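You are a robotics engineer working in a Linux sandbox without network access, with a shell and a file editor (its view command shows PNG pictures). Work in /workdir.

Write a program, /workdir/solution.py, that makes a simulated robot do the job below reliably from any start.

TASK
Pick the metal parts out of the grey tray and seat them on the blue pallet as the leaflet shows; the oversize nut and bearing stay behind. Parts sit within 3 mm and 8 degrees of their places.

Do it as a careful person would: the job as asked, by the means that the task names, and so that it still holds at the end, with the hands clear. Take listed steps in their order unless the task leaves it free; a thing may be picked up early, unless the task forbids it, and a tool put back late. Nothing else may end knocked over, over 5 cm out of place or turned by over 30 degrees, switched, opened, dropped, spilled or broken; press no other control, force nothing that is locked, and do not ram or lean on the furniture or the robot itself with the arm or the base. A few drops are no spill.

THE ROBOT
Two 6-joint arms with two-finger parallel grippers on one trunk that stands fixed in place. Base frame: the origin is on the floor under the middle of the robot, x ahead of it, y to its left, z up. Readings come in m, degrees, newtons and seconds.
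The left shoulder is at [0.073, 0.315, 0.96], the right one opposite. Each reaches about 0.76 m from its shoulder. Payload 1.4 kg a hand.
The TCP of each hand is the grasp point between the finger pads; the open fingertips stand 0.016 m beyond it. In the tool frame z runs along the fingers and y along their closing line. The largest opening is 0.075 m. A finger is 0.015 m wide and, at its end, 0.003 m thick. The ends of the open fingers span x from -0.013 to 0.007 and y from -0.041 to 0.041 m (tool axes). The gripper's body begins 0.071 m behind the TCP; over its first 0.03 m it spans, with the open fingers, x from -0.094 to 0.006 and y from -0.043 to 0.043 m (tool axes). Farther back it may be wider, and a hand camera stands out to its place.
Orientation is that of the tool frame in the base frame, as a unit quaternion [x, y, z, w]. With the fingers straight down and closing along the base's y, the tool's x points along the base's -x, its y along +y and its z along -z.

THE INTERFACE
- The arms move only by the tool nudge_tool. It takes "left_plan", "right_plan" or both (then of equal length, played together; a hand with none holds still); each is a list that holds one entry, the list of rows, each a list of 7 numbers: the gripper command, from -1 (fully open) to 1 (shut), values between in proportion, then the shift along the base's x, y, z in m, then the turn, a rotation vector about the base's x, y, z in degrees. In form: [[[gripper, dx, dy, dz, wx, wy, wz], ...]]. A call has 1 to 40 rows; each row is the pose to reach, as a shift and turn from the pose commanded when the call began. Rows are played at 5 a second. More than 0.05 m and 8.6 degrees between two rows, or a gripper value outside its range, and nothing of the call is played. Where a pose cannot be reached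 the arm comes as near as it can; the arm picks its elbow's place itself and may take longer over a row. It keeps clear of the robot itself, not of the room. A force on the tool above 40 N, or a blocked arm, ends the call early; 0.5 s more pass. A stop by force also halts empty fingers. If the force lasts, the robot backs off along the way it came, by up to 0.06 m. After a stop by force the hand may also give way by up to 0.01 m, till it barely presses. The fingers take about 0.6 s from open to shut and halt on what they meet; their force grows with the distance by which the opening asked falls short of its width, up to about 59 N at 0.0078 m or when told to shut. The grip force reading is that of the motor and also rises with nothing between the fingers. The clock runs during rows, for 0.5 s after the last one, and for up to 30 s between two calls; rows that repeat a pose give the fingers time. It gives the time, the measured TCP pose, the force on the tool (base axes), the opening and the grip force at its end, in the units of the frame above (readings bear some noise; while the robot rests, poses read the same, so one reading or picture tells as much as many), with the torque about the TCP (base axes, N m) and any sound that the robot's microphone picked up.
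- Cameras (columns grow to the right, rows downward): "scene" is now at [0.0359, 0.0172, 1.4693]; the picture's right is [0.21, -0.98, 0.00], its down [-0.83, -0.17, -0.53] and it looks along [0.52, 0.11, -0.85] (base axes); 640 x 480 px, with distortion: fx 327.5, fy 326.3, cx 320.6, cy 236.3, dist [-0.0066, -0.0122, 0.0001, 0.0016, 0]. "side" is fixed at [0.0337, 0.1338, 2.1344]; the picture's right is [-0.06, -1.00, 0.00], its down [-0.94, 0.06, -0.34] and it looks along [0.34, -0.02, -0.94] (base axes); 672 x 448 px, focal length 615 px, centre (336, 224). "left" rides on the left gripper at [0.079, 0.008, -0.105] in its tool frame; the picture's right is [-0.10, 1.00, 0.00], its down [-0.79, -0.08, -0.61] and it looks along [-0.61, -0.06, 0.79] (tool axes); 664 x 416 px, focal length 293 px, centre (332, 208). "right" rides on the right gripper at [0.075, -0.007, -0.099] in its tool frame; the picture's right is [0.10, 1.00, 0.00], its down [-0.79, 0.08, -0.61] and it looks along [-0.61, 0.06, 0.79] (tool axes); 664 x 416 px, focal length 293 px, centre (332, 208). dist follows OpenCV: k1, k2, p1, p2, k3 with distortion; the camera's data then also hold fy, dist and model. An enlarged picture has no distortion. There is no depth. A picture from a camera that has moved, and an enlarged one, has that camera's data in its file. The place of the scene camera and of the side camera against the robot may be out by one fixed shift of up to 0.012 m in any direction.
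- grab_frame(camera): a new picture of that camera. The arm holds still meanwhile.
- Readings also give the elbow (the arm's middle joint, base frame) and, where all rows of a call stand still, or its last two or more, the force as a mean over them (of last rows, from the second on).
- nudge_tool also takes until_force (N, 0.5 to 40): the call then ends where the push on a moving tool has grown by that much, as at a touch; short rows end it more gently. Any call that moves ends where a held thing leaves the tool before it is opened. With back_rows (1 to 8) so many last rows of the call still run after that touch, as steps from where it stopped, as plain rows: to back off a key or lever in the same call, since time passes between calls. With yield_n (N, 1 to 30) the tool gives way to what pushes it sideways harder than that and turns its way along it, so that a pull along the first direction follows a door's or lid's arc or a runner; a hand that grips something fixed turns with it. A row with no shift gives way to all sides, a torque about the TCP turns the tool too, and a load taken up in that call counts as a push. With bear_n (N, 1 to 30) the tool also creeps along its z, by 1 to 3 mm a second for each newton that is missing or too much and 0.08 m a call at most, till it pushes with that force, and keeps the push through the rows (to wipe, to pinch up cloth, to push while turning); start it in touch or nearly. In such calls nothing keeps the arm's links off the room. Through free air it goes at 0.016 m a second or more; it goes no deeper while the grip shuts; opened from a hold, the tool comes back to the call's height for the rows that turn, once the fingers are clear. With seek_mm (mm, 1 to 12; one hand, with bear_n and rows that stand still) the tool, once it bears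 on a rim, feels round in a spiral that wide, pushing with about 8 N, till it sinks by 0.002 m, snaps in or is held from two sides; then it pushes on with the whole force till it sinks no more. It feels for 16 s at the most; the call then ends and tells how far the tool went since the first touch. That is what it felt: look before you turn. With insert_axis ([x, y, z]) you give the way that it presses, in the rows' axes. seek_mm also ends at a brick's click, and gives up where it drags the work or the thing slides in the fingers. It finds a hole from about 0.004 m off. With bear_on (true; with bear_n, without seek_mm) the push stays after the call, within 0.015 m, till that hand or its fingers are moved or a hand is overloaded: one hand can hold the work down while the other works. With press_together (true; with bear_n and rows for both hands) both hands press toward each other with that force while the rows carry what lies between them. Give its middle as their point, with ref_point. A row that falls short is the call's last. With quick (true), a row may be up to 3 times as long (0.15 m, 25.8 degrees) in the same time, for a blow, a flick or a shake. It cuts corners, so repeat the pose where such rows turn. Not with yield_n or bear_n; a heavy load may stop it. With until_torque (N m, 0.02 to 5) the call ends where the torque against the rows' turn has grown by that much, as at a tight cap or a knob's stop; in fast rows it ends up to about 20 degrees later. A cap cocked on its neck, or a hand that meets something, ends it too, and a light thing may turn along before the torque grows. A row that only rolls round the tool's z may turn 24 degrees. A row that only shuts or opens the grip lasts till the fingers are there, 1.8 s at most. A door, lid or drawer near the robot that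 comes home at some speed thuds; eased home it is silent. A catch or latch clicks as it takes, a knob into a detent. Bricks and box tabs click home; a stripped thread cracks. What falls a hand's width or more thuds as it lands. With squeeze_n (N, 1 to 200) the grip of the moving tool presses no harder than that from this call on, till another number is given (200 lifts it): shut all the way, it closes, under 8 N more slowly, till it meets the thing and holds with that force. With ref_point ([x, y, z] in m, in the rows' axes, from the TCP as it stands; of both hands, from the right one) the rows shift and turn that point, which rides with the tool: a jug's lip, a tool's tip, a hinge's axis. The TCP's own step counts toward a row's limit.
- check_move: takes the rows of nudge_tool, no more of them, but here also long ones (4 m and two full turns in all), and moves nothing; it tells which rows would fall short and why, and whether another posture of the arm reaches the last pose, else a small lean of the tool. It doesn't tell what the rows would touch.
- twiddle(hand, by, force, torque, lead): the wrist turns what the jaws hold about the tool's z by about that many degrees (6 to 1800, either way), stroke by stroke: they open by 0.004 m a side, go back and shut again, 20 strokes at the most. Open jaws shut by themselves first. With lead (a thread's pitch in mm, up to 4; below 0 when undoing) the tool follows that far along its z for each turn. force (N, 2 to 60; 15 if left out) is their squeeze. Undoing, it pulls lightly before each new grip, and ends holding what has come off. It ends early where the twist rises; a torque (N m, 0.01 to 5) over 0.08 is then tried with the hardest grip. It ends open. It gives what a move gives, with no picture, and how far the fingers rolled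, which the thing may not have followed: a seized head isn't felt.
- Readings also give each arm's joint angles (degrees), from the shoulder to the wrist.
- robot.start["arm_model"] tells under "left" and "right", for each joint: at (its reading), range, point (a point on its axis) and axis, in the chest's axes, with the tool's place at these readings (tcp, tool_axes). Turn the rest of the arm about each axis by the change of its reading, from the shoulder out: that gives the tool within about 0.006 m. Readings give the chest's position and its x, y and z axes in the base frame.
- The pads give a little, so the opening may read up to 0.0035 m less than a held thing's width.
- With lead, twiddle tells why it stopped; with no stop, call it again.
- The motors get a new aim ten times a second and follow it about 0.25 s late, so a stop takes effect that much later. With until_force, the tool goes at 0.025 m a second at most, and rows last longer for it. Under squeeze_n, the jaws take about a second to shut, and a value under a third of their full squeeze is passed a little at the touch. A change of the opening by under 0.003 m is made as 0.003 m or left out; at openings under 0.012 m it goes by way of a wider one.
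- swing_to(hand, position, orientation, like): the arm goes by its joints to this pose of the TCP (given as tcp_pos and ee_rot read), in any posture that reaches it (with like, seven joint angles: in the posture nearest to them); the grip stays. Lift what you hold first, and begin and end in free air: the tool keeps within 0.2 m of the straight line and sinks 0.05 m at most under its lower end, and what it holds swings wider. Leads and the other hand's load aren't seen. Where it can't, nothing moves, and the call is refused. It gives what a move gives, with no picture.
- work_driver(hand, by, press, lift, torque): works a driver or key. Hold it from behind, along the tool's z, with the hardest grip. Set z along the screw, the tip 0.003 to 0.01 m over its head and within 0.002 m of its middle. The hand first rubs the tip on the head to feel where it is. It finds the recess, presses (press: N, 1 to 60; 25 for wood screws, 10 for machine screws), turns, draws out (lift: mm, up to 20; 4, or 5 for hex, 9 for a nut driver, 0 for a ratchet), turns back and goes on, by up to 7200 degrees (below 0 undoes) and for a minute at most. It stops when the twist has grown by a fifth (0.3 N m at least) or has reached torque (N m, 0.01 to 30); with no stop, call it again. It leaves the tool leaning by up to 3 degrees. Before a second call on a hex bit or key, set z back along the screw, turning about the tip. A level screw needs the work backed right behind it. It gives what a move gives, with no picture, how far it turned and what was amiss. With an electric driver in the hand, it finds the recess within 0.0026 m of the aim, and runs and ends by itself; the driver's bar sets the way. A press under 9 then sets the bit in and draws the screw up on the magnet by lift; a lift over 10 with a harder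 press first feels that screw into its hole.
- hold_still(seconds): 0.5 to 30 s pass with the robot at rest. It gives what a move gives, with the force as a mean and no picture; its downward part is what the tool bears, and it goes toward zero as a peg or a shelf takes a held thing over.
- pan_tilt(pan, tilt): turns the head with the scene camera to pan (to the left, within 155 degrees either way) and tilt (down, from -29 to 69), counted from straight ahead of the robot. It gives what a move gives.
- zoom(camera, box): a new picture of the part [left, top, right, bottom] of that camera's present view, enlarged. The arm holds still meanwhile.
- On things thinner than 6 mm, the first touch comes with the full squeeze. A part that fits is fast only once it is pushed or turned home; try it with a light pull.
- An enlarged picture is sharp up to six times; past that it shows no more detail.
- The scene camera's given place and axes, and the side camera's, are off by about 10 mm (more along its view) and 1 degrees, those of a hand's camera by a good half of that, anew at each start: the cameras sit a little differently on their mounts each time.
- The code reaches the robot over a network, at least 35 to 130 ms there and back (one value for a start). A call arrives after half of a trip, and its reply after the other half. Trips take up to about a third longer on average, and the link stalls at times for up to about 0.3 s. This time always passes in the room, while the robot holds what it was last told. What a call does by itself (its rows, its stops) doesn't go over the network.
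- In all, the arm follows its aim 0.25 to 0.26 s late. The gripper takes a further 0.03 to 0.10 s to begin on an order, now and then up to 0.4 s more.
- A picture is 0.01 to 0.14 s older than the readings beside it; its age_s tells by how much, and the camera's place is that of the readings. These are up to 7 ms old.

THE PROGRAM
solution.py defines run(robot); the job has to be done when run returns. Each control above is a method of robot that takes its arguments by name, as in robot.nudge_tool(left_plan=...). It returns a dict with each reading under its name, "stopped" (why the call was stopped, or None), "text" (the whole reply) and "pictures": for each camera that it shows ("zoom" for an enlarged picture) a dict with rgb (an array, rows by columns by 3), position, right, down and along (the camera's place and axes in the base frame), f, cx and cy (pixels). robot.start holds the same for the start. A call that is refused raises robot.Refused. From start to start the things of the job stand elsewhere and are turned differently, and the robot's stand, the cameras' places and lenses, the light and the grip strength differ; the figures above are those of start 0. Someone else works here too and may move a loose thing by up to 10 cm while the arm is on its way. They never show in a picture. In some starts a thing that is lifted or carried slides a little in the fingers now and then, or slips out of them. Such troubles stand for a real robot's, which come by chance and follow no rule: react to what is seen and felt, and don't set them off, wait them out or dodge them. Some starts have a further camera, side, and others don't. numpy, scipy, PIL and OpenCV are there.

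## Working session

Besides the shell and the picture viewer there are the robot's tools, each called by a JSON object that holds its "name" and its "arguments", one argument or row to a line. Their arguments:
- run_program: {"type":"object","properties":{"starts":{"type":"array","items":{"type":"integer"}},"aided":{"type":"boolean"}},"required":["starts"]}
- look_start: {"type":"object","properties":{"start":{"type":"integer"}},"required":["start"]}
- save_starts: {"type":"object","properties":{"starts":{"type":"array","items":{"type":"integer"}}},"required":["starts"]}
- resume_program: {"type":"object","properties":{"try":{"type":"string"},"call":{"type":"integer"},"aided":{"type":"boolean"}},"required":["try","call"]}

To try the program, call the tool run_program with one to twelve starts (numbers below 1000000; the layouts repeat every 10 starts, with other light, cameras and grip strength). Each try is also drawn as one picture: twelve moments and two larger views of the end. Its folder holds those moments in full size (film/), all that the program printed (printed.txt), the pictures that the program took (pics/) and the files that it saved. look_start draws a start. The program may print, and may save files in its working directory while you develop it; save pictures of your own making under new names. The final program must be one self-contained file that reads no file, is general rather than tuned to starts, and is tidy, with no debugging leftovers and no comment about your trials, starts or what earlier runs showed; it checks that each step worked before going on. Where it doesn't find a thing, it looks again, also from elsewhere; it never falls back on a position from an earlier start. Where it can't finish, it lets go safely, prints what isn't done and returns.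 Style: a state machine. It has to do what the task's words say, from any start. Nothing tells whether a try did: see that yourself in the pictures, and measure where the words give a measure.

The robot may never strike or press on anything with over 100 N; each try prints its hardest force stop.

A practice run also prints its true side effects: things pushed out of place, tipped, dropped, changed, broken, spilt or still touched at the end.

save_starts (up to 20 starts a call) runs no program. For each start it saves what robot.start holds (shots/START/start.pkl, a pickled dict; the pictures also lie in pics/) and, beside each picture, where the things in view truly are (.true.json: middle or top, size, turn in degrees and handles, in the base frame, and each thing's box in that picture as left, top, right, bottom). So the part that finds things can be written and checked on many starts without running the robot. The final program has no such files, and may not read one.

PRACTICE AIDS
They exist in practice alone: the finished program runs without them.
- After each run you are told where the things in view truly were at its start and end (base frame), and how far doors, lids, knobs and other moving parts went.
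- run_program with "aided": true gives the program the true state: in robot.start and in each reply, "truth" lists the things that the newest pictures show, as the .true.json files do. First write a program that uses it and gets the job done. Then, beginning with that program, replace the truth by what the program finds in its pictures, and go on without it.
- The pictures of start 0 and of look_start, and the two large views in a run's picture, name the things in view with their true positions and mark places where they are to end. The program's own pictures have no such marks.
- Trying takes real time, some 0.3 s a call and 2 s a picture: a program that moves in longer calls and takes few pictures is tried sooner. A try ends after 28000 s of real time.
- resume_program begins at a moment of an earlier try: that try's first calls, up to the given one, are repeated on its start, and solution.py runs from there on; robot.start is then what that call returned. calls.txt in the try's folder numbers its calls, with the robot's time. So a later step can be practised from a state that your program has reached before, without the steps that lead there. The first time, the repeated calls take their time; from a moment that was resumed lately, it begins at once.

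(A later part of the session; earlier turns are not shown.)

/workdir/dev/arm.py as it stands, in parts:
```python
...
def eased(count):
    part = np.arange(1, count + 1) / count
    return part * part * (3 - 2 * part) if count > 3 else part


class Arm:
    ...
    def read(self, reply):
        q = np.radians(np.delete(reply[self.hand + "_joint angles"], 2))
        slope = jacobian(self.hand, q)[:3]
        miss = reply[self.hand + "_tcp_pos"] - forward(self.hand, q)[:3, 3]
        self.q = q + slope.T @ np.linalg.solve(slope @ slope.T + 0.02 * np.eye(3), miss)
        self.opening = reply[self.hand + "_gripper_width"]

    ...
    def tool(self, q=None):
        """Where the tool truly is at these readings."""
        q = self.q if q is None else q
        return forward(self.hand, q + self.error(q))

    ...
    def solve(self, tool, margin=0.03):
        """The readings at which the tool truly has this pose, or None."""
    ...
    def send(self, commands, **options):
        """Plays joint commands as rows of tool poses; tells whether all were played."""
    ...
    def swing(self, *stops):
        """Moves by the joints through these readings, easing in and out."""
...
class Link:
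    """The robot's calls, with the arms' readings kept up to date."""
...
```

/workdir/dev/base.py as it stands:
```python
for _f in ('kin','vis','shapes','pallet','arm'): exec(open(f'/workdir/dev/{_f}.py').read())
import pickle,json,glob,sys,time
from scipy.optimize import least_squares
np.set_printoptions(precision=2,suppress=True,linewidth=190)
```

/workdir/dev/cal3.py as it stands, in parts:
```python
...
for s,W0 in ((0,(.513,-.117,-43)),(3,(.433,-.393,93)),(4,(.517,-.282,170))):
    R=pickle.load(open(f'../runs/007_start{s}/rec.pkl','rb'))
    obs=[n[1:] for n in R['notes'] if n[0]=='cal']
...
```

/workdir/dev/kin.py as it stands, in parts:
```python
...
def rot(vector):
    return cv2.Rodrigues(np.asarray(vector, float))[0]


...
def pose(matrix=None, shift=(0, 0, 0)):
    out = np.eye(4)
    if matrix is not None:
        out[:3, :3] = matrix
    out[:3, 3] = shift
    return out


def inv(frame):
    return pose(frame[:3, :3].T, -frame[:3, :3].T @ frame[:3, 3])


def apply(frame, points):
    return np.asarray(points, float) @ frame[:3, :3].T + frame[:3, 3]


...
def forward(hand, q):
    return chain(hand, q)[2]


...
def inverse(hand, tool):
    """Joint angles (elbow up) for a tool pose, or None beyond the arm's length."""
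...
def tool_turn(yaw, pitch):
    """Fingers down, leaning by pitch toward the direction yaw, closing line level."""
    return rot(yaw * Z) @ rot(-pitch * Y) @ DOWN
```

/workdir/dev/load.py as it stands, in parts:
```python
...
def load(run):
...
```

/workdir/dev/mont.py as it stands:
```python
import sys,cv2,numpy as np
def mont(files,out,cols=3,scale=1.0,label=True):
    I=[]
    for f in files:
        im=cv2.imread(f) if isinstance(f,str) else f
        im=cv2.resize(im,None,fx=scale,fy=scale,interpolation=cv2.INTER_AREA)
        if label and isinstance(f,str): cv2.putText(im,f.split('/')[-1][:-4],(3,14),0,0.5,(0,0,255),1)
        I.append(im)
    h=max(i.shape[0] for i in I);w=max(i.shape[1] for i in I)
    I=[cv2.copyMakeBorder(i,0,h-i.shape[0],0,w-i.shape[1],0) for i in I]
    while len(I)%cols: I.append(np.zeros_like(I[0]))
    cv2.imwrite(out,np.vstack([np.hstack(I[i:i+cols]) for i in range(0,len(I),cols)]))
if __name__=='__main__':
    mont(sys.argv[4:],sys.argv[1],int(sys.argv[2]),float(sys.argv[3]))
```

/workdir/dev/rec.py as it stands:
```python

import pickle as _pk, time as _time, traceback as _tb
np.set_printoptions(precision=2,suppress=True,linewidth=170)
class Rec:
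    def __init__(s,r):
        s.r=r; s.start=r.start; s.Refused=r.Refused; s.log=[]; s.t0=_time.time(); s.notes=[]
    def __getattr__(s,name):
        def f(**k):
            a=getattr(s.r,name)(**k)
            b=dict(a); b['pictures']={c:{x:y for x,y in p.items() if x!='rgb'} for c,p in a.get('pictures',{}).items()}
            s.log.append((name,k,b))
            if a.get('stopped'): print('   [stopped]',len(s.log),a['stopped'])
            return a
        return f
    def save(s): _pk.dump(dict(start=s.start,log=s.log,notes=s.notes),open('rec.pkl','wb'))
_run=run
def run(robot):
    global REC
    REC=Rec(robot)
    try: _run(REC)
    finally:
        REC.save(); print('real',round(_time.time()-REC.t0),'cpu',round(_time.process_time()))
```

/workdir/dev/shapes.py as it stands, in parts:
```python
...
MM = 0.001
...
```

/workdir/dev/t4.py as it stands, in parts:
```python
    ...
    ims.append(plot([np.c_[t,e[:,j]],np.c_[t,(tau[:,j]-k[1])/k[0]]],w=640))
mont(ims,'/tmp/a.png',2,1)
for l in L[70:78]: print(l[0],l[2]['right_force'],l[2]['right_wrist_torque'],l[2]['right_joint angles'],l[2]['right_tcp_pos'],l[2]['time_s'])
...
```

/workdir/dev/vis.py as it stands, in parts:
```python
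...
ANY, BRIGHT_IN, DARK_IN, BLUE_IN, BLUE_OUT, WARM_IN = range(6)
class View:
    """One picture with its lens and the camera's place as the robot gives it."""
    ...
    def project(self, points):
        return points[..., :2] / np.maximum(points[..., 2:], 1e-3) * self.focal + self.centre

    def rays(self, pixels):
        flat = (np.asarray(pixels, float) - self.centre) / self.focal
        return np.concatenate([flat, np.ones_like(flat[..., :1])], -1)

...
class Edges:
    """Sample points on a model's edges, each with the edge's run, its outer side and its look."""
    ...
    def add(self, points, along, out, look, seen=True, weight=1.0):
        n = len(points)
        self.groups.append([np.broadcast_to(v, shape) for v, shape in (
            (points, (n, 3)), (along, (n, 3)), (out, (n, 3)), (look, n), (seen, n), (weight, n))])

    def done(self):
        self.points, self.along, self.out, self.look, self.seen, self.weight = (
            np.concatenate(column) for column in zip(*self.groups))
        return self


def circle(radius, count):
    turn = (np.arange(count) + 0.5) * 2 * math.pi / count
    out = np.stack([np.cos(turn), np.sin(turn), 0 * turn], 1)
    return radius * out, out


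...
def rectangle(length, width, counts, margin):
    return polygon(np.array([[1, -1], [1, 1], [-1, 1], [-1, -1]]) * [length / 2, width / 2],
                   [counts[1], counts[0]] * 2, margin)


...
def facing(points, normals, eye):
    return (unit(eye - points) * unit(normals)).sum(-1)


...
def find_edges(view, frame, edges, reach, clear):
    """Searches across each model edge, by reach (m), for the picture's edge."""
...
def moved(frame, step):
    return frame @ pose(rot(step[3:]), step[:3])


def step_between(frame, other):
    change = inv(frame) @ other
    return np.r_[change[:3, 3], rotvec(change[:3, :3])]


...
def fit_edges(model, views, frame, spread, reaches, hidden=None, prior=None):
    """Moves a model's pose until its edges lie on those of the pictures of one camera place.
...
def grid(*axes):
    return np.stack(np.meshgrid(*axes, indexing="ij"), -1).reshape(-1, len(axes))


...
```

```bash
cd /workdir/dev; export OMP_NUM_THREADS=1; cat > t5.py <<'E'
exec(open('base.py').read())
R=pickle.load(open(sorted(glob.glob('../runs/*/rec.pkl'))[-1],'rb')); N=R['notes']
for tag,c,q,q2,f in N:
    A,B,C=forward('right',c),forward('right',q),forward('right',q2)
    print('%4s'%tag,np.degrees(q2),(A-B)[:3,3]*1000,(A-C)[:3,3]*1000,f)
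E
python3 t5.py
```

```text
 pre [ 1.76 12.71 84.47 59.86 90.82  1.4 ] [ 1.18  1.63 -0.67] [ 1.11  1.09 -0.59] [-1.44, -0.81, -0.07]
   y [ 1.77 12.71 84.52 59.81 90.81  1.4 ] [ 1.11  0.84 -0.59] [ 1.05  0.74 -0.4 ] [-1.32, -0.59, 0.0]
   y [ 1.83 12.72 84.5  59.78 90.89  1.4 ] [ 1.04  0.52 -0.49] [ 0.88  0.35 -0.5 ] [-1.62, -0.46, -0.6]
   y [ 1.81 12.72 84.51 59.8  90.9   1.5 ] [ 0.96  0.18 -0.49] [ 0.96  0.18 -0.4 ] [-0.17, -0.22, 0.28]
   y [ 1.72 12.78 84.4  59.82 90.89  1.4 ] [ 0.84  0.45 -0.34] [ 0.62  0.54 -0.57] [-2.11, -0.14, -1.2]
   y [ 1.74 12.79 84.33 59.84 90.88  1.4 ] [ 0.54  0.29 -0.57] [ 0.4   0.11 -0.88] [-1.9, -0.13, -1.08]
   y [ 1.7  12.78 84.31 59.83 90.9   1.4 ] [ 0.4   0.13 -0.88] [ 0.31  0.22 -1.07] [-1.52, -0.02, -0.83]
   y [ 1.7  12.78 84.29 59.81 90.9   1.4 ] [ 0.23 -0.03 -1.07] [ 0.14 -0.03 -1.17] [-1.22, -0.09, -0.65]
   y [ 1.72 12.81 84.24 59.83 90.89  1.5 ] [ 0.14 -0.56 -1.17] [ 0.02 -0.56 -1.2 ] [-1.03, -0.13, -0.2]
   y [ 1.72 12.83 84.24 59.81 90.89  1.5 ] [ 0.02 -0.81 -1.11] [-0.06 -0.81 -1.12] [-0.87, -0.14, -0.18]
   y [ 1.69 12.81 84.31 59.8  90.91  1.4 ] [ 0.06 -0.69 -1.08] [ 0.15 -0.69 -0.89] [0.5, 0.08, 0.64]
   y [ 1.69 12.83 84.34 59.82 90.91  1.4 ] [ 0.15 -0.94 -0.89] [ 0.33 -0.94 -0.61] [0.42, 0.04, 0.53]
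   y [ 1.63 12.82 84.41 59.79 90.89  1.4 ] [ 0.33 -0.85 -0.61] [ 0.47 -0.85 -0.3 ] [1.1, 0.27, 1.0]
   y [ 1.56 12.84 84.41 59.78 90.92  1.4 ] [ 0.47 -0.92 -0.3 ] [ 0.39 -0.56 -0.21] [0.51, 0.26, 0.37]
   y [ 1.56 12.85 84.41 59.78 90.92  1.4 ] [ 0.39 -0.81 -0.21] [ 0.39 -0.81 -0.12] [0.45, 0.13, 0.27]
   y [ 1.55 12.84 84.42 59.79 90.92  1.39] [ 0.39 -1.06 -0.12] [ 0.47 -0.97 -0.12] [0.4, 0.2, 0.18]
   y [ 1.53 12.84 84.42 59.79 90.89  1.4 ] [ 0.47 -1.22 -0.12] [ 0.47 -1.16 -0.12] [0.4, 0.13, 0.24]
   y [ 1.48 12.81 84.48 59.77 90.91  1.4 ] [ 0.47 -1.14 -0.12] [ 0.6  -1.05  0.01] [0.66, 0.38, 0.39]
   y [ 1.44 12.79 84.49 59.79 90.88  1.41] [ 0.76 -1.39 -0.16] [ 0.76 -1.14 -0.07] [0.55, 0.28, 0.67]
   y [ 1.43 12.79 84.49 59.79 90.89  1.4 ] [ 0.76 -1.39 -0.07] [ 0.76 -1.3  -0.07] [-0.37, 0.36, -0.1]
   y [ 1.35 12.82 84.44 59.82 90.92  1.39] [ 0.76 -1.01  0.02] [ 0.63 -0.92 -0.11] [-0.66, 0.42, -0.23]
   y [ 1.34 12.83 84.43 59.81 90.92  1.39] [ 0.63 -1.17 -0.11] [ 0.55 -1.08 -0.11] [-0.46, 0.29, -0.13]
   y [ 1.28 12.8  84.47 59.77 90.91  1.2 ] [ 0.58 -1.07 -0.26] [ 0.59 -0.8  -0.08] [0.78, 0.61, 0.58]
   y [ 1.23 12.83 84.42 59.8  90.89  1.2 ] [ 0.59 -1.05 -0.08] [ 0.46 -0.8  -0.21] [-0.6, 0.44, -0.31]
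   y [ 1.3  12.79 84.53 59.74 90.9   1.2 ] [ 0.52 -1.48 -0.16] [ 0.69 -1.48  0.12] [1.51, 0.15, 1.36]
   y [ 1.22 12.83 84.51 59.79 90.89  1.2 ] [ 0.68 -1.3   0.11] [ 0.77 -1.21  0.29] [-0.29, 0.35, -0.09]
   y [ 1.22 12.82 84.54 59.73 90.89  1.2 ] [ 0.77 -1.46  0.29] [ 0.62 -1.46  0.3 ] [-0.24, 0.33, -0.04]
   y [ 1.18 12.81 84.53 59.72 90.91  1.2 ] [ 0.69 -1.44  0.29] [ 0.53 -1.35  0.2 ] [-0.49, 0.36, -0.3]
   y [ 1.16 12.81 84.53 59.72 90.92  1.2 ] [ 0.53 -1.6   0.2 ] [ 0.53 -1.51  0.2 ] [-0.39, 0.29, -0.09]
   y [ 1.11 12.86 84.45 59.71 90.89  1.1 ] [ 0.2  -1.51  0.18] [ 0.15 -1.42  0.06] [-0.63, 0.35, -0.22]
   y [ 1.08 12.89 84.41 59.72 90.91  1.1 ] [ 0.03 -1.49  0.12] [ 0.03 -1.4   0.12] [-0.7, 0.44, -0.39]
 pre [ 1.09 12.8  87.18 56.98 90.9   1.1 ] [-1.05 -1.24 -3.69] [-0.82 -1.49 -3.28] [1.78, 0.28, 1.68]
   z [ 1.03 12.8  87.51 56.91 90.89  1.1 ] [-0.17 -1.24 -1.75] [ 0.14 -1.15 -1.34] [2.46, 0.39, 1.58]
   z [ 1.04 12.81 87.58 56.88 90.88  1.  ] [ 0.14 -1.15 -1.09] [ 0.29 -1.14 -0.69] [2.11, 0.42, 1.45]
   z [ 1.04 12.79 87.65 56.86 90.88  1.  ] [ 0.37 -1.14 -0.44] [ 0.5  -1.14 -0.22] [1.81, 0.39, 1.21]
   z [ 1.05 12.74 87.74 56.81 90.88  1.01] [ 0.5  -1.14  0.03] [ 0.64 -1.23  0.08] [1.8, 0.29, 0.99]
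   z [ 1.02 12.7  87.8  56.8  90.89  1.  ] [ 0.64 -1.23  0.33] [ 0.86 -0.96  0.46] [1.73, 0.13, 0.71]
   z [ 0.95 12.71 87.81 56.8  90.88  1.01] [ 0.77 -0.51  0.71] [ 0.86 -0.53  0.8 ] [0.59, 0.35, 0.24]
   z [ 1.  12.7 87.8 56.8 90.9  1. ] [ 0.86 -0.87  0.96] [ 0.86 -0.78  0.96] [0.38, 0.32, 0.19]
   z [ 1.   12.7  87.79 56.79 90.9   1.  ] [ 0.86 -0.78  1.21] [ 0.77 -0.78  1.12] [0.21, 0.19, 0.09]
   z [ 1.01 12.7  87.79 56.79 90.9   0.9 ] [ 0.77 -0.78  1.37] [ 0.77 -0.77  1.37] [0.38, 0.17, 0.16]
   z [ 1.01 12.71 87.73 56.82 90.9   0.9 ] [ 0.76 -0.77  1.53] [ 0.63 -0.77  1.4 ] [0.01, 0.05, -0.19]
   z [ 1.02 12.65 87.81 56.77 90.89  0.9 ] [ 0.8  -1.04  1.53] [ 0.8  -0.86  1.62] [1.04, 0.1, 0.48]
   z [ 0.98 12.64 87.81 56.78 90.81  0.9 ] [ 0.8  -0.86  1.87] [ 0.88 -0.89  1.88] [1.05, 0.08, 0.43]
   z [ 0.97 12.64 87.81 56.78 90.81  0.9 ] [ 0.88 -0.89  2.13] [ 0.88 -0.8   2.13] [0.96, 0.09, 0.35]
   z [ 0.9  12.61 87.78 56.77 90.8   0.9 ] [0.79 0.14 2.28] [ 0.7  -0.38  2.01] [-0.43, 0.19, -0.74]
   z [ 0.82 12.61 87.71 56.8  90.79  0.9 ] [0.61 0.14 2.16] [0.55 0.14 1.86] [0.02, 0.3, -0.56]
   z [ 0.9  12.61 87.61 56.8  90.8   0.9 ] [ 0.47 -0.38  2.1 ] [ 0.16 -0.38  1.61] [-1.7, 0.04, -1.47]
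   z [ 0.91 12.6  87.54 56.84 90.79  0.9 ] [ 0.16 -0.38  1.86] [ 0.09 -0.47  1.46] [-1.49, 0.01, -1.41]
   z [ 0.92 12.62 87.42 56.9  90.79  0.8 ] [ 0.01 -0.47  1.62] [-0.15 -0.46  1.2 ] [-1.46, 0.12, -1.37]
   z [ 0.92 12.59 87.39 56.9  90.79  0.8 ] [ 0.06 -0.46  1.49] [-0.25 -0.46  1.17] [-0.67, 0.07, -1.17]
   z [ 0.88 12.61 87.28 56.97 90.81  0.8 ] [-0.17  0.24  1.5 ] [-0.4  -0.1   1.01] [-1.94, 0.13, -1.79]
   z [ 0.88 12.59 87.19 56.99 90.81  0.8 ] [-0.49 -0.1   1.25] [-0.64 -0.1   0.67] [-1.62, 0.18, -1.38]
   z [ 0.88 12.6  87.11 57.01 90.81  0.8 ] [-0.64 -0.1   0.92] [-0.86 -0.1   0.61] [-1.4, -0.03, -1.19]
   z [ 0.89 12.59 87.1  57.   90.81  0.8 ] [-0.86 -0.1   0.86] [-0.95 -0.19  0.68] [-0.59, 0.08, -0.57]
   z [ 0.88 12.62 87.02 57.11 90.81  0.8 ] [-0.63 -0.19  1.02] [-0.85 -0.1   0.8 ] [-1.11, 0.12, -1.15]
   z [ 0.88 12.6  86.99 57.09 90.81  0.8 ] [-0.93 -0.1   1.04] [-1.03 -0.1   0.77] [-0.77, 0.13, -0.96]
   z [ 0.87 12.62 86.93 57.11 90.81  0.8 ] [-1.03 -0.1   1.02] [-1.16 -0.1   0.8 ] [-0.71, 0.02, -0.72]
   z [ 0.86 12.63 86.9  57.18 90.82  0.8 ] [-1.16 -0.1   1.05] [-1.01 -0.01  1.04] [-0.66, 0.04, -0.69]
   z [ 0.86 12.63 86.82 57.3  90.82  0.8 ] [-0.61 -0.01  1.3 ] [-0.83 -0.01  0.99] [-1.4, -0.02, -1.38]
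   z [ 0.86 12.62 86.79 57.28 90.82  0.8 ] [-0.75 -0.01  1.24] [-1.01 -0.01  0.96] [-1.24, 0.08, -1.06]
   z [ 0.86 12.64 86.7  57.37 90.82  0.8 ] [-0.82 -0.01  1.17] [-1.   -0.01  0.98] [-1.26, 0.03, -1.26]
```

```bash
cd /workdir/dev; cat > exp4.py <<'E'
def run(robot):
    link=Link(robot); arm=link.arms['right']; rng=np.random.default_rng(int(robot.start['pictures']['scene']['f']*10))
    link.arms['left'].swing(np.radians([-52,2,92,80,90,0]))
    fr=np.radians([.27,.45,.32,.27,.28,.25]); st=dict(bias=np.zeros(6),way=np.zeros(6))
    def go(path,dead,gain):
        cmds=[]; last=arm.q
        for q in path:
            mv=np.abs(q-last)>dead
            st['way']=np.where(mv,np.sign(q-last),st['way']); last=np.where(mv,q,last)
            cmds.append(q+st['bias']+st['way']*fr)
        arm.send(cmds); st['bias']+=gain*(path[-1]-arm.q)
        REC.notes.append((mode,path[-1],arm.command,arm.q,st['way']))
    def line(a,b,n): return [a+(b-a)*k for k in eased(n)]
    def push(shift):
        arm.send([inverse('right',pose(shift=shift)@forward('right',arm.command))])
    out={}
    for i in range(40):
        while True:
            az=rng.uniform(-.5,.5); r=rng.uniform(.36,.5); T=pose(tool_turn(az+rng.uniform(-1,1),rng.uniform(0,.45)),[.06+r*math.cos(az),-.3+r*math.sin(az),.9])
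            q=arm.solve(T); up=arm.solve(pose(shift=.05*Z)@T); mid=arm.solve(pose(shift=.012*Z)@T); low=arm.solve(pose(shift=-.005*Z)@T)
            if all(v is not None for v in(q,up,mid,low)): break
        mode=i%4; dead=np.radians(.1)*np.array([.5,1,1,1,1,1])
        go(line(arm.q,up,12)+line(up,mid,4),dead,.15)
        e=[]; err=lambda:(T-arm.tool())[:3,3]
        go(line(arm.q,q,2),dead,.15); e.append(err())
        for k in range(5):
            if np.linalg.norm(err()[:2])>.0006:
                if mode==0: go([q],dead,.3)
                if mode==1: push(err())
                if mode==2: push(1.5*err()*[1,1,.5])
                if mode==3:
                    c=inverse('right',pose(shift=.7*err())@forward('right',arm.command)); arm.send([c-st['way']*np.radians([.8,1.2,1.2,1,1,1]),c])
            e.append(err())
        push(-.005*Z); e.append(err()-.005*Z)
        push(-.005*Z); e.append(err()-.01*Z)
        out.setdefault(mode,[]).append(e)
    for m,e in out.items():
        e=np.array(e)*1000; print(m,'lat',np.sqrt((e[...,:2]**2).sum(-1).mean(0)),'max',np.sqrt((e[...,:2]**2).sum(-1).max(0)),'z',np.sqrt((e[...,2]**2).mean(0)))
E
cat kin.py vis.py shapes.py pallet.py arm.py exp4.py rec.py > ../solution.py
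```

```text
(no output)
```

{"name": "run_program", "arguments": {
  "starts": [2,7]
}}

```text
start 2: the program ran to its end; ended at 361 s after 269 calls; force stops 0; side effects: none; picture: runs/012_start2/film.png
truly, at the start (base frame, m): kit pallet middle [0.468, -0.264, 0.761], turned 64.0 degrees; cap screw middle [0.491, 0.262, 0.812], turned 9.0 degrees; cap screw middle [0.489, 0.036, 0.812], turned -14.0 degrees; bronze bush middle [0.566, 0.275, 0.817], turned -89.0 degrees; bronze bush middle [0.494, 0.111, 0.817], turned -89.0 degrees; shaft collar middle [0.567, 0.015, 0.811], turned 111.0 degrees; shaft collar middle [0.423, 0.146, 0.811], turned -14.0 degrees; toothed pulley middle [0.487, 0.183, 0.817], turned -89.0 degrees; ball bearing middle [0.417, 0.212, 0.811], turned -89.0 degrees; steel nut middle [0.571, 0.146, 0.811], turned -75.0 degrees; steel nut middle [0.41, 0.276, 0.811], turned -48.0 degrees; parallel key middle [0.561, 0.205, 0.81], turned -27.0 degrees; parallel key middle [0.421, 0.022, 0.81], turned 15.0 degrees; oversize nut middle [0.41, 0.088, 0.813], turned -69.0 degrees; grey picking tray middle [0.485, 0.147, 0.799], turned 1.0 degrees; oversize bearing middle [0.558, 0.081, 0.811], turned -89.0 degrees
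truly, at the end (base frame, m): kit pallet middle [0.468, -0.264, 0.761], turned 64.0 degrees; cap screw middle [0.491, 0.262, 0.812], turned 9.0 degrees; cap screw middle [0.489, 0.036, 0.812], turned -14.0 degrees; bronze bush middle [0.566, 0.275, 0.817], turned -89.0 degrees; bronze bush middle [0.494, 0.111, 0.817], turned -89.0 degrees; shaft collar middle [0.567, 0.015, 0.811], turned 111.0 degrees; shaft collar middle [0.423, 0.146, 0.811], turned -14.0 degrees; toothed pulley middle [0.487, 0.183, 0.817], turned -89.0 degrees; ball bearing middle [0.417, 0.212, 0.811], turned -89.0 degrees; steel nut middle [0.571, 0.146, 0.811], turned -75.0 degrees; steel nut middle [0.41, 0.276, 0.811], turned -48.0 degrees; parallel key middle [0.561, 0.205, 0.81], turned -27.0 degrees; parallel key middle [0.421, 0.022, 0.81], turned 15.0 degrees
0 lat [1.1  1.13 1.29 0.8  0.97 1.01 1.07 1.49] max [1.78 2.25 2.02 1.54 2.2  1.95 1.69 2.82] z [1.45 1.53 1.39 1.36 1.32 1.2  2.3  3.71]
1 lat [1.24 0.87 0.72 0.92 0.75 0.75 1.2  1.21] max [2.04 1.87 1.25 1.92 1.51 1.47 1.86 2.24] z [1.63 1.44 1.83 1.79 1.18 1.19 3.08 3.8 ]
2 lat [1.48 1.09 0.91 0.82 0.94 1.2  1.53 1.79] max [2.53 1.78 1.36 1.54 1.74 2.85 2.53 3.12] z [1.69 2.01 2.41 1.63 1.44 1.75 2.75 3.32]
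3 lat [1.22 1.16 1.06 0.67 1.34 0.58 1.48 1.54] max [1.86 1.88 1.8  1.21 3.15 1.5  2.88 3.29] z [1.16 1.22 1.53 1.66 1.34 1.49 1.94 1.95]
real 131 cpu 2

start 7: the program ran to its end; ended at 359 s after 274 calls; force stops 0; side effects: none; picture: runs/012_start7/film.png
truly, at the start (base frame, m): kit pallet middle [0.433, -0.335, 0.761], turned -11.0 degrees; cap screw middle [0.47, 0.166, 0.812], turned 6.0 degrees; cap screw middle [0.458, -0.06, 0.812], turned -16.0 degrees; bronze bush middle [0.546, 0.176, 0.817], turned -92.0 degrees; bronze bush middle [0.466, 0.015, 0.817], turned -92.0 degrees; shaft collar middle [0.535, -0.084, 0.811], turned 108.0 degrees; shaft collar middle [0.397, 0.053, 0.811], turned -17.0 degrees; toothed pulley middle [0.462, 0.087, 0.817], turned -92.0 degrees; ball bearing middle [0.393, 0.119, 0.811], turned -92.0 degrees; steel nut middle [0.545, 0.046, 0.811], turned -78.0 degrees; steel nut middle [0.39, 0.183, 0.811], turned -51.0 degrees; parallel key middle [0.537, 0.106, 0.81], turned -30.0 degrees; parallel key middle [0.389, -0.071, 0.81], turned 12.0 degrees; oversize nut middle [0.381, -0.004, 0.813], turned -72.0 degrees; oversize bearing middle [0.529, -0.017, 0.811], turned -92.0 degrees; grey picking tray middle [0.459, 0.051, 0.799], turned -2.0 degrees
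truly, at the end (base frame, m): kit pallet middle [0.433, -0.335, 0.761], turned -11.0 degrees; cap screw middle [0.47, 0.166, 0.812], turned 6.0 degrees; cap screw middle [0.458, -0.06, 0.812], turned -16.0 degrees; bronze bush middle [0.546, 0.176, 0.817], turned -92.0 degrees; bronze bush middle [0.466, 0.015, 0.817], turned -92.0 degrees; shaft collar middle [0.535, -0.084, 0.811], turned 108.0 degrees; shaft collar middle [0.397, 0.053, 0.811], turned -17.0 degrees; toothed pulley middle [0.462, 0.087, 0.817], turned -92.0 degrees; ball bearing middle [0.393, 0.119, 0.811], turned -92.0 degrees; steel nut middle [0.545, 0.046, 0.811], turned -78.0 degrees; steel nut middle [0.39, 0.183, 0.811], turned -51.0 degrees; parallel key middle [0.537, 0.106, 0.81], turned -30.0 degrees; parallel key middle [0.389, -0.071, 0.81], turned 12.0 degrees; oversize nut middle [0.381, -0.004, 0.813], turned -72.0 degrees; oversize bearing middle [0.529, -0.017, 0.811], turned -92.0 degrees; grey picking tray middle [0.459, 0.051, 0.799], turned -2.0 degrees
0 lat [0.98 0.99 1.01 1.39 0.97 1.08 1.76 2.42] max [1.6  1.43 1.52 3.05 1.74 1.82 3.14 4.28] z [1.85 1.51 1.47 1.68 1.56 1.49 2.66 4.25]
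1 lat [1.2  1.03 1.15 1.3  1.25 1.46 1.47 1.81] max [1.57 1.65 2.49 2.44 2.39 2.82 2.47 3.24] z [1.69 2.06 1.92 2.36 2.32 2.78 3.55 4.43]
2 lat [1.01 1.06 1.   1.01 1.26 1.3  1.54 1.68] max [1.58 2.41 1.97 2.06 2.64 2.98 3.24 3.05] z [1.58 1.85 1.75 1.46 1.24 2.33 3.64 3.89]
3 lat [1.09 0.84 0.75 0.63 0.79 0.58 1.08 0.93] max [1.68 1.58 1.23 1.12 1.56 1.25 1.8  1.49] z [1.26 0.99 1.33 1.46 1.56 1.41 1.34 0.88]
real 133 cpu 2
```

```bash
cd /workdir/dev; export OMP_NUM_THREADS=1; cat >> base.py <<'E'
from mont import mont
from PIL import Image
def loadpic(path):
    j=json.load(open(path[:-4]+'.json')); j['rgb']=np.array(Image.open(path).convert('RGB')); return j
def draw(view,frame,model,hidden=None,scale=1,crop=None,im=None,col=(0,0,255)):
    if im is None: im=cv2.resize((view.rgb[:,:,::-1]*255).astype('u1'),None,fx=scale,fy=scale,interpolation=cv2.INTER_CUBIC)
    E=model.edges(inv(frame)[:3,3]); P=apply(frame,E.points); ok=E.seen&(P[:,2]>0.03)
    if hidden is not None: ok=ok&~hidden(P)
    U=(view.project(P[ok])+.5)*scale-.5
    for u in U:
        if abs(u).max()<5000: cv2.circle(im,tuple(int(x) for x in u*8),6,col,-1,cv2.LINE_AA,3)
    if crop and len(U): im=cv2.getRectSubPix(im,(crop,crop),tuple(map(float,(U.max(0)+U.min(0))/2)))
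    return im
E
cat ../runs/007_start0/pics/019_zoom.json; cat > t6.py <<'E'
exec(open('base.py').read())
class Rim:
    def edges(s,eye):
        e=Edges(); r,o=rectangle(.298,.398,(30,40),.015); e.add(r,np.cross(Z,o),o,ANY,facing(r,o,eye)<0)
        r,o=rectangle(.298-.04,.398-.04,(30,40),.015); e.add(r,np.cross(Z,o),o,ANY,False); return e.done()
ims=[]
for s,T in((0,(.53,.302,8)),(3,(.468,.046,0))):
    f=sorted(glob.glob(f'../runs/007_start{s}/pics/0*_zoom.png'))[5]; v=View(loadpic(f))
    R=pickle.load(open(f'../runs/007_start{s}/rec.pkl','rb')); sc=[n for n in R['notes'] if n[0]=='scene'][0]
    P={0:(.513,-.117,-43),3:(.433,-.393,93)}[s]; Wp=pose(rot(np.radians(P[2])*Z),[P[0],P[1],.765])
    corr=Wp@inv(sc[1]@sc[2]); C=corr@v.frame; W=pose(rot(np.radians(T[2])*Z),[T[0],T[1],.857])
    F=inv(C)@W
    g=grid(np.arange(.17,-.17,-.0005),np.arange(.22,-.22,-.0005),[0]); px=v.project(apply(F,g)).reshape(680,880,2).astype('f4')
    im=(cv2.remap(v.rgb,px[...,0],px[...,1],cv2.INTER_CUBIC)[:,:,::-1].clip(0,1)*255).astype('u1')
    cv2.rectangle(im,(440-398,340-298),(440+398,340+298),(0,0,255)); ims.append(im)
mont(ims,'/tmp/a.png',1,1)
E
python3 t6.py
```

```text
{"position": [0.0415, -0.0001, 1.4733], "right": [-0.0008, -1.0, 0.0], "down": [-0.82, 0.0007, -0.5723], "along": [0.5723, -0.0005, -0.82], "f": 934.1, "cx": 721.5, "cy": 251.0, "age_s": 0.044}
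```

View /tmp/a.png

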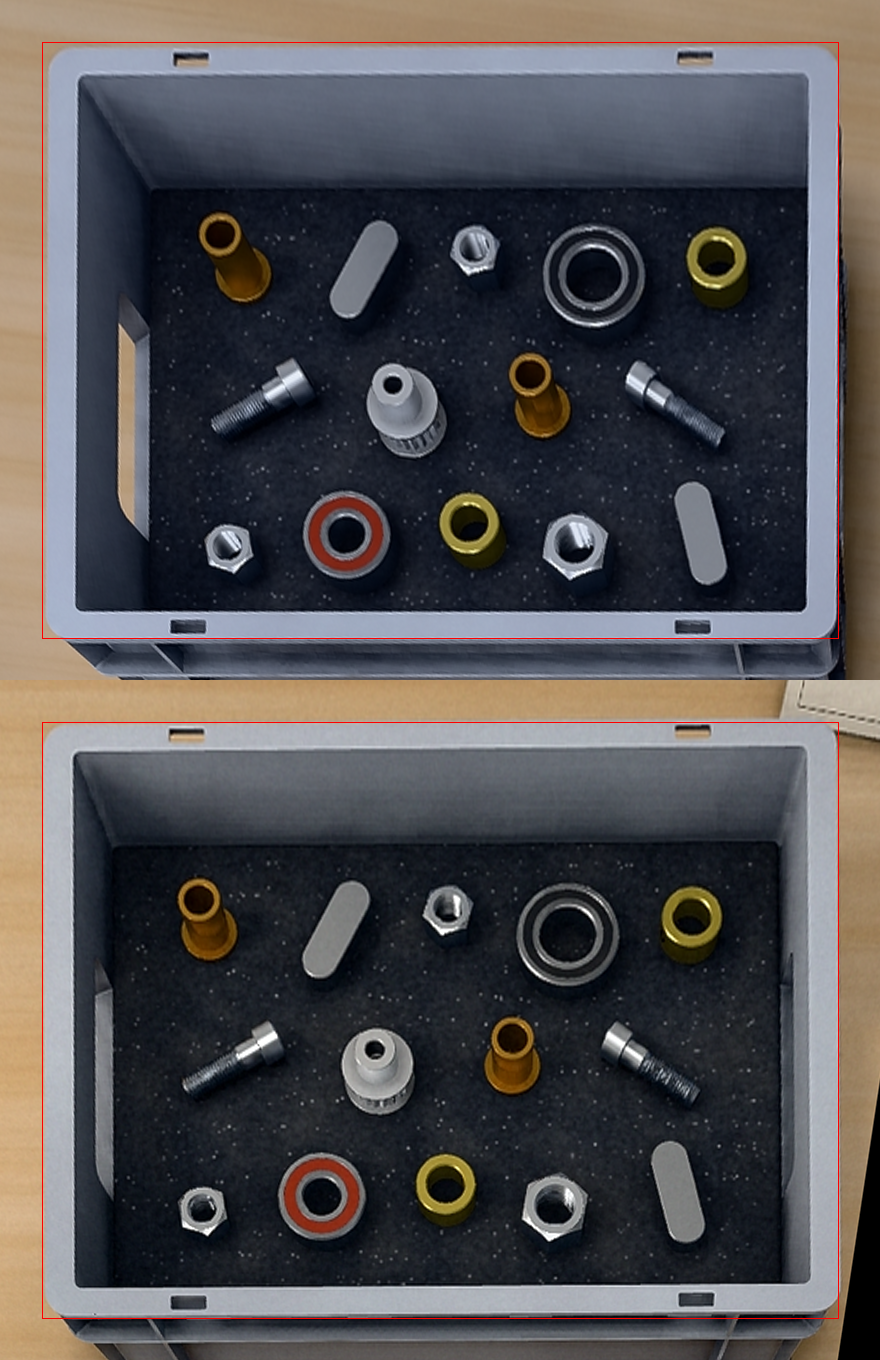

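```bash
cd /workdir/dev; export OMP_NUM_THREADS=1; cat > t7.py <<'E'
exec(open('base.py').read())
G=dict(wo=297,lo=397,wi=270,li=366,sx=142,sy=126,sw=7,sl=18,wf=266,lf=362)
class Rim:
    def __init__(s,g): s.g={k:v*MM for k,v in g.items()}
    def edges(s,eye):
        g=s.g; e=Edges(); r,o=rectangle(g['wo'],g['lo'],(30,40),.015); e.add(r,np.cross(Z,o),o,ANY,facing(r,o,eye)<0)
        r,o=rectangle(g['wi'],g['li'],(30,40),.015); e.add(r,np.cross(Z,o),o,DARK_IN)
        r,o=rectangle(g['sw'],g['sl'],(2,4),.002)
        for a in(-1,1):
            for b in(-1,1): e.add(r+[a*g['sx'],b*g['sy'],0],np.cross(Z,o),o,ANY)
        r,o=rectangle(g['wf'],g['lf'],(20,30),.06); e.add(r-.053*Z,np.cross(Z,o),o,DARK_IN,facing(r,-o,eye)>.2)
        return e.done()
sets=[]
for s,T in((0,(.53,.302,8)),(3,(.468,.046,0)),(4,(.518,.168,-4))):
    f=sorted(glob.glob(f'../runs/007_start{s}/pics/0*_zoom.png'))[5]; v=View(loadpic(f))
    R=pickle.load(open(f'../runs/007_start{s}/rec.pkl','rb')); sc=[n for n in R['notes'] if n[0]=='scene'][0]
    P={0:(.513,-.117,-43),3:(.433,-.393,93),4:(.517,-.282,170)}[s]; Wp=pose(rot(np.radians(P[2])*Z),[P[0],P[1],.765])
    corr=Wp@inv(sc[1]@sc[2]); C=corr@v.frame; W=pose(rot(np.radians(T[2])*Z),[T[0],T[1],.857])
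    ft=fit_edges(Rim(G),[v],inv(C)@W,[.02]*3+[.05]*3,[.006,.004,.003,.002]); sets.append(dict(v=v,F=ft.frame,P=sc[2],Wp=Wp,W=W)); print(ft.share)
keys=list(G)
for it in range(3):
    m=Rim(G); obs=[]
    for k,s in enumerate(sets):
        E=m.edges(inv(s['F'])[:3,3]); i,px,n,w=find_edges(s['v'],s['F'],E,[.004,.002,.0015][it],True); obs.append((k,i,s['v'].rays(px)[:,:2],n,w*s['v'].focal[0]))
    x0=np.array([G[k] for k in keys],float)
    def res(x):
        mm=Rim(dict(zip(keys,x))); out=[(x[:len(keys)]-x0)*.1]
        for k,i,t,n,w in obs:
            s=sets[k]; F=moved(s['F'],x[len(keys)+6*k:][:6]/1000)
            p=apply(F,mm.edges(inv(s['F'])[:3,3]).points[i]); out.append(((p[:,:2]/p[:,2:]-t)*n).sum(1)*w)
            d=np.linalg.norm(F[:3,3]); 
            # camera position from the pallet, its heading levelled by distance only
            cam=(s['Wp']@inv(s['P']))[:3,3]; out.append([(d-np.linalg.norm(s['W'][:3,3]-cam))*1000*.5])
        return np.concatenate(out)
    r=least_squares(res,np.r_[x0,np.zeros(6*len(sets))],loss='cauchy',f_scale=.6,max_nfev=30); G=dict(zip(keys,r.x))
    for k,s in enumerate(sets): s['F']=moved(s['F'],r.x[len(keys)+6*k:][:6]/1000)
    print({k:round(float(v),2) for k,v in G.items()},np.median(abs(r.fun[r.fun!=0])))
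for s in sets:
    st=step_between(s['W'],s['Wp']@inv(s['P'])@s['F']); print(st[:3]*1000,np.degrees(st[3:]))
mont([draw(s['v'],s['F'],Rim(G)) for s in sets],'/tmp/a.png',2,1)
E
python3 t7.py
```

```text
0.9127014648024138
0.9205378285327623
0.9020006820172458
{'wo': 296.57, 'lo': 396.64, 'wi': 269.16, 'li': 366.89, 'sx': 142.17, 'sy': 126.57, 'sw': 6.75, 'sl': 17.77, 'wf': 262.39, 'lf': 360.96} 0.05530831275306076
{'wo': 296.73, 'lo': 396.64, 'wi': 269.18, 'li': 366.91, 'sx': 142.17, 'sy': 126.57, 'sw': 6.85, 'sl': 17.8, 'wf': 262.45, 'lf': 360.97} 0.045609540382624804
{'wo': 296.77, 'lo': 396.63, 'wi': 269.18, 'li': 366.91, 'sx': 142.17, 'sy': 126.57, 'sw': 6.86, 'sl': 17.81, 'wf': 262.45, 'lf': 360.97} 0.04629670806872109
[-0.51 -0.13 -0.89] [-0.37  0.02 -0.27]
[ 0.91 -0.32  1.19] [-0.12  0.33  0.31]
[0.32 1.08 4.77] [-0.14  0.37 -0.51]
```

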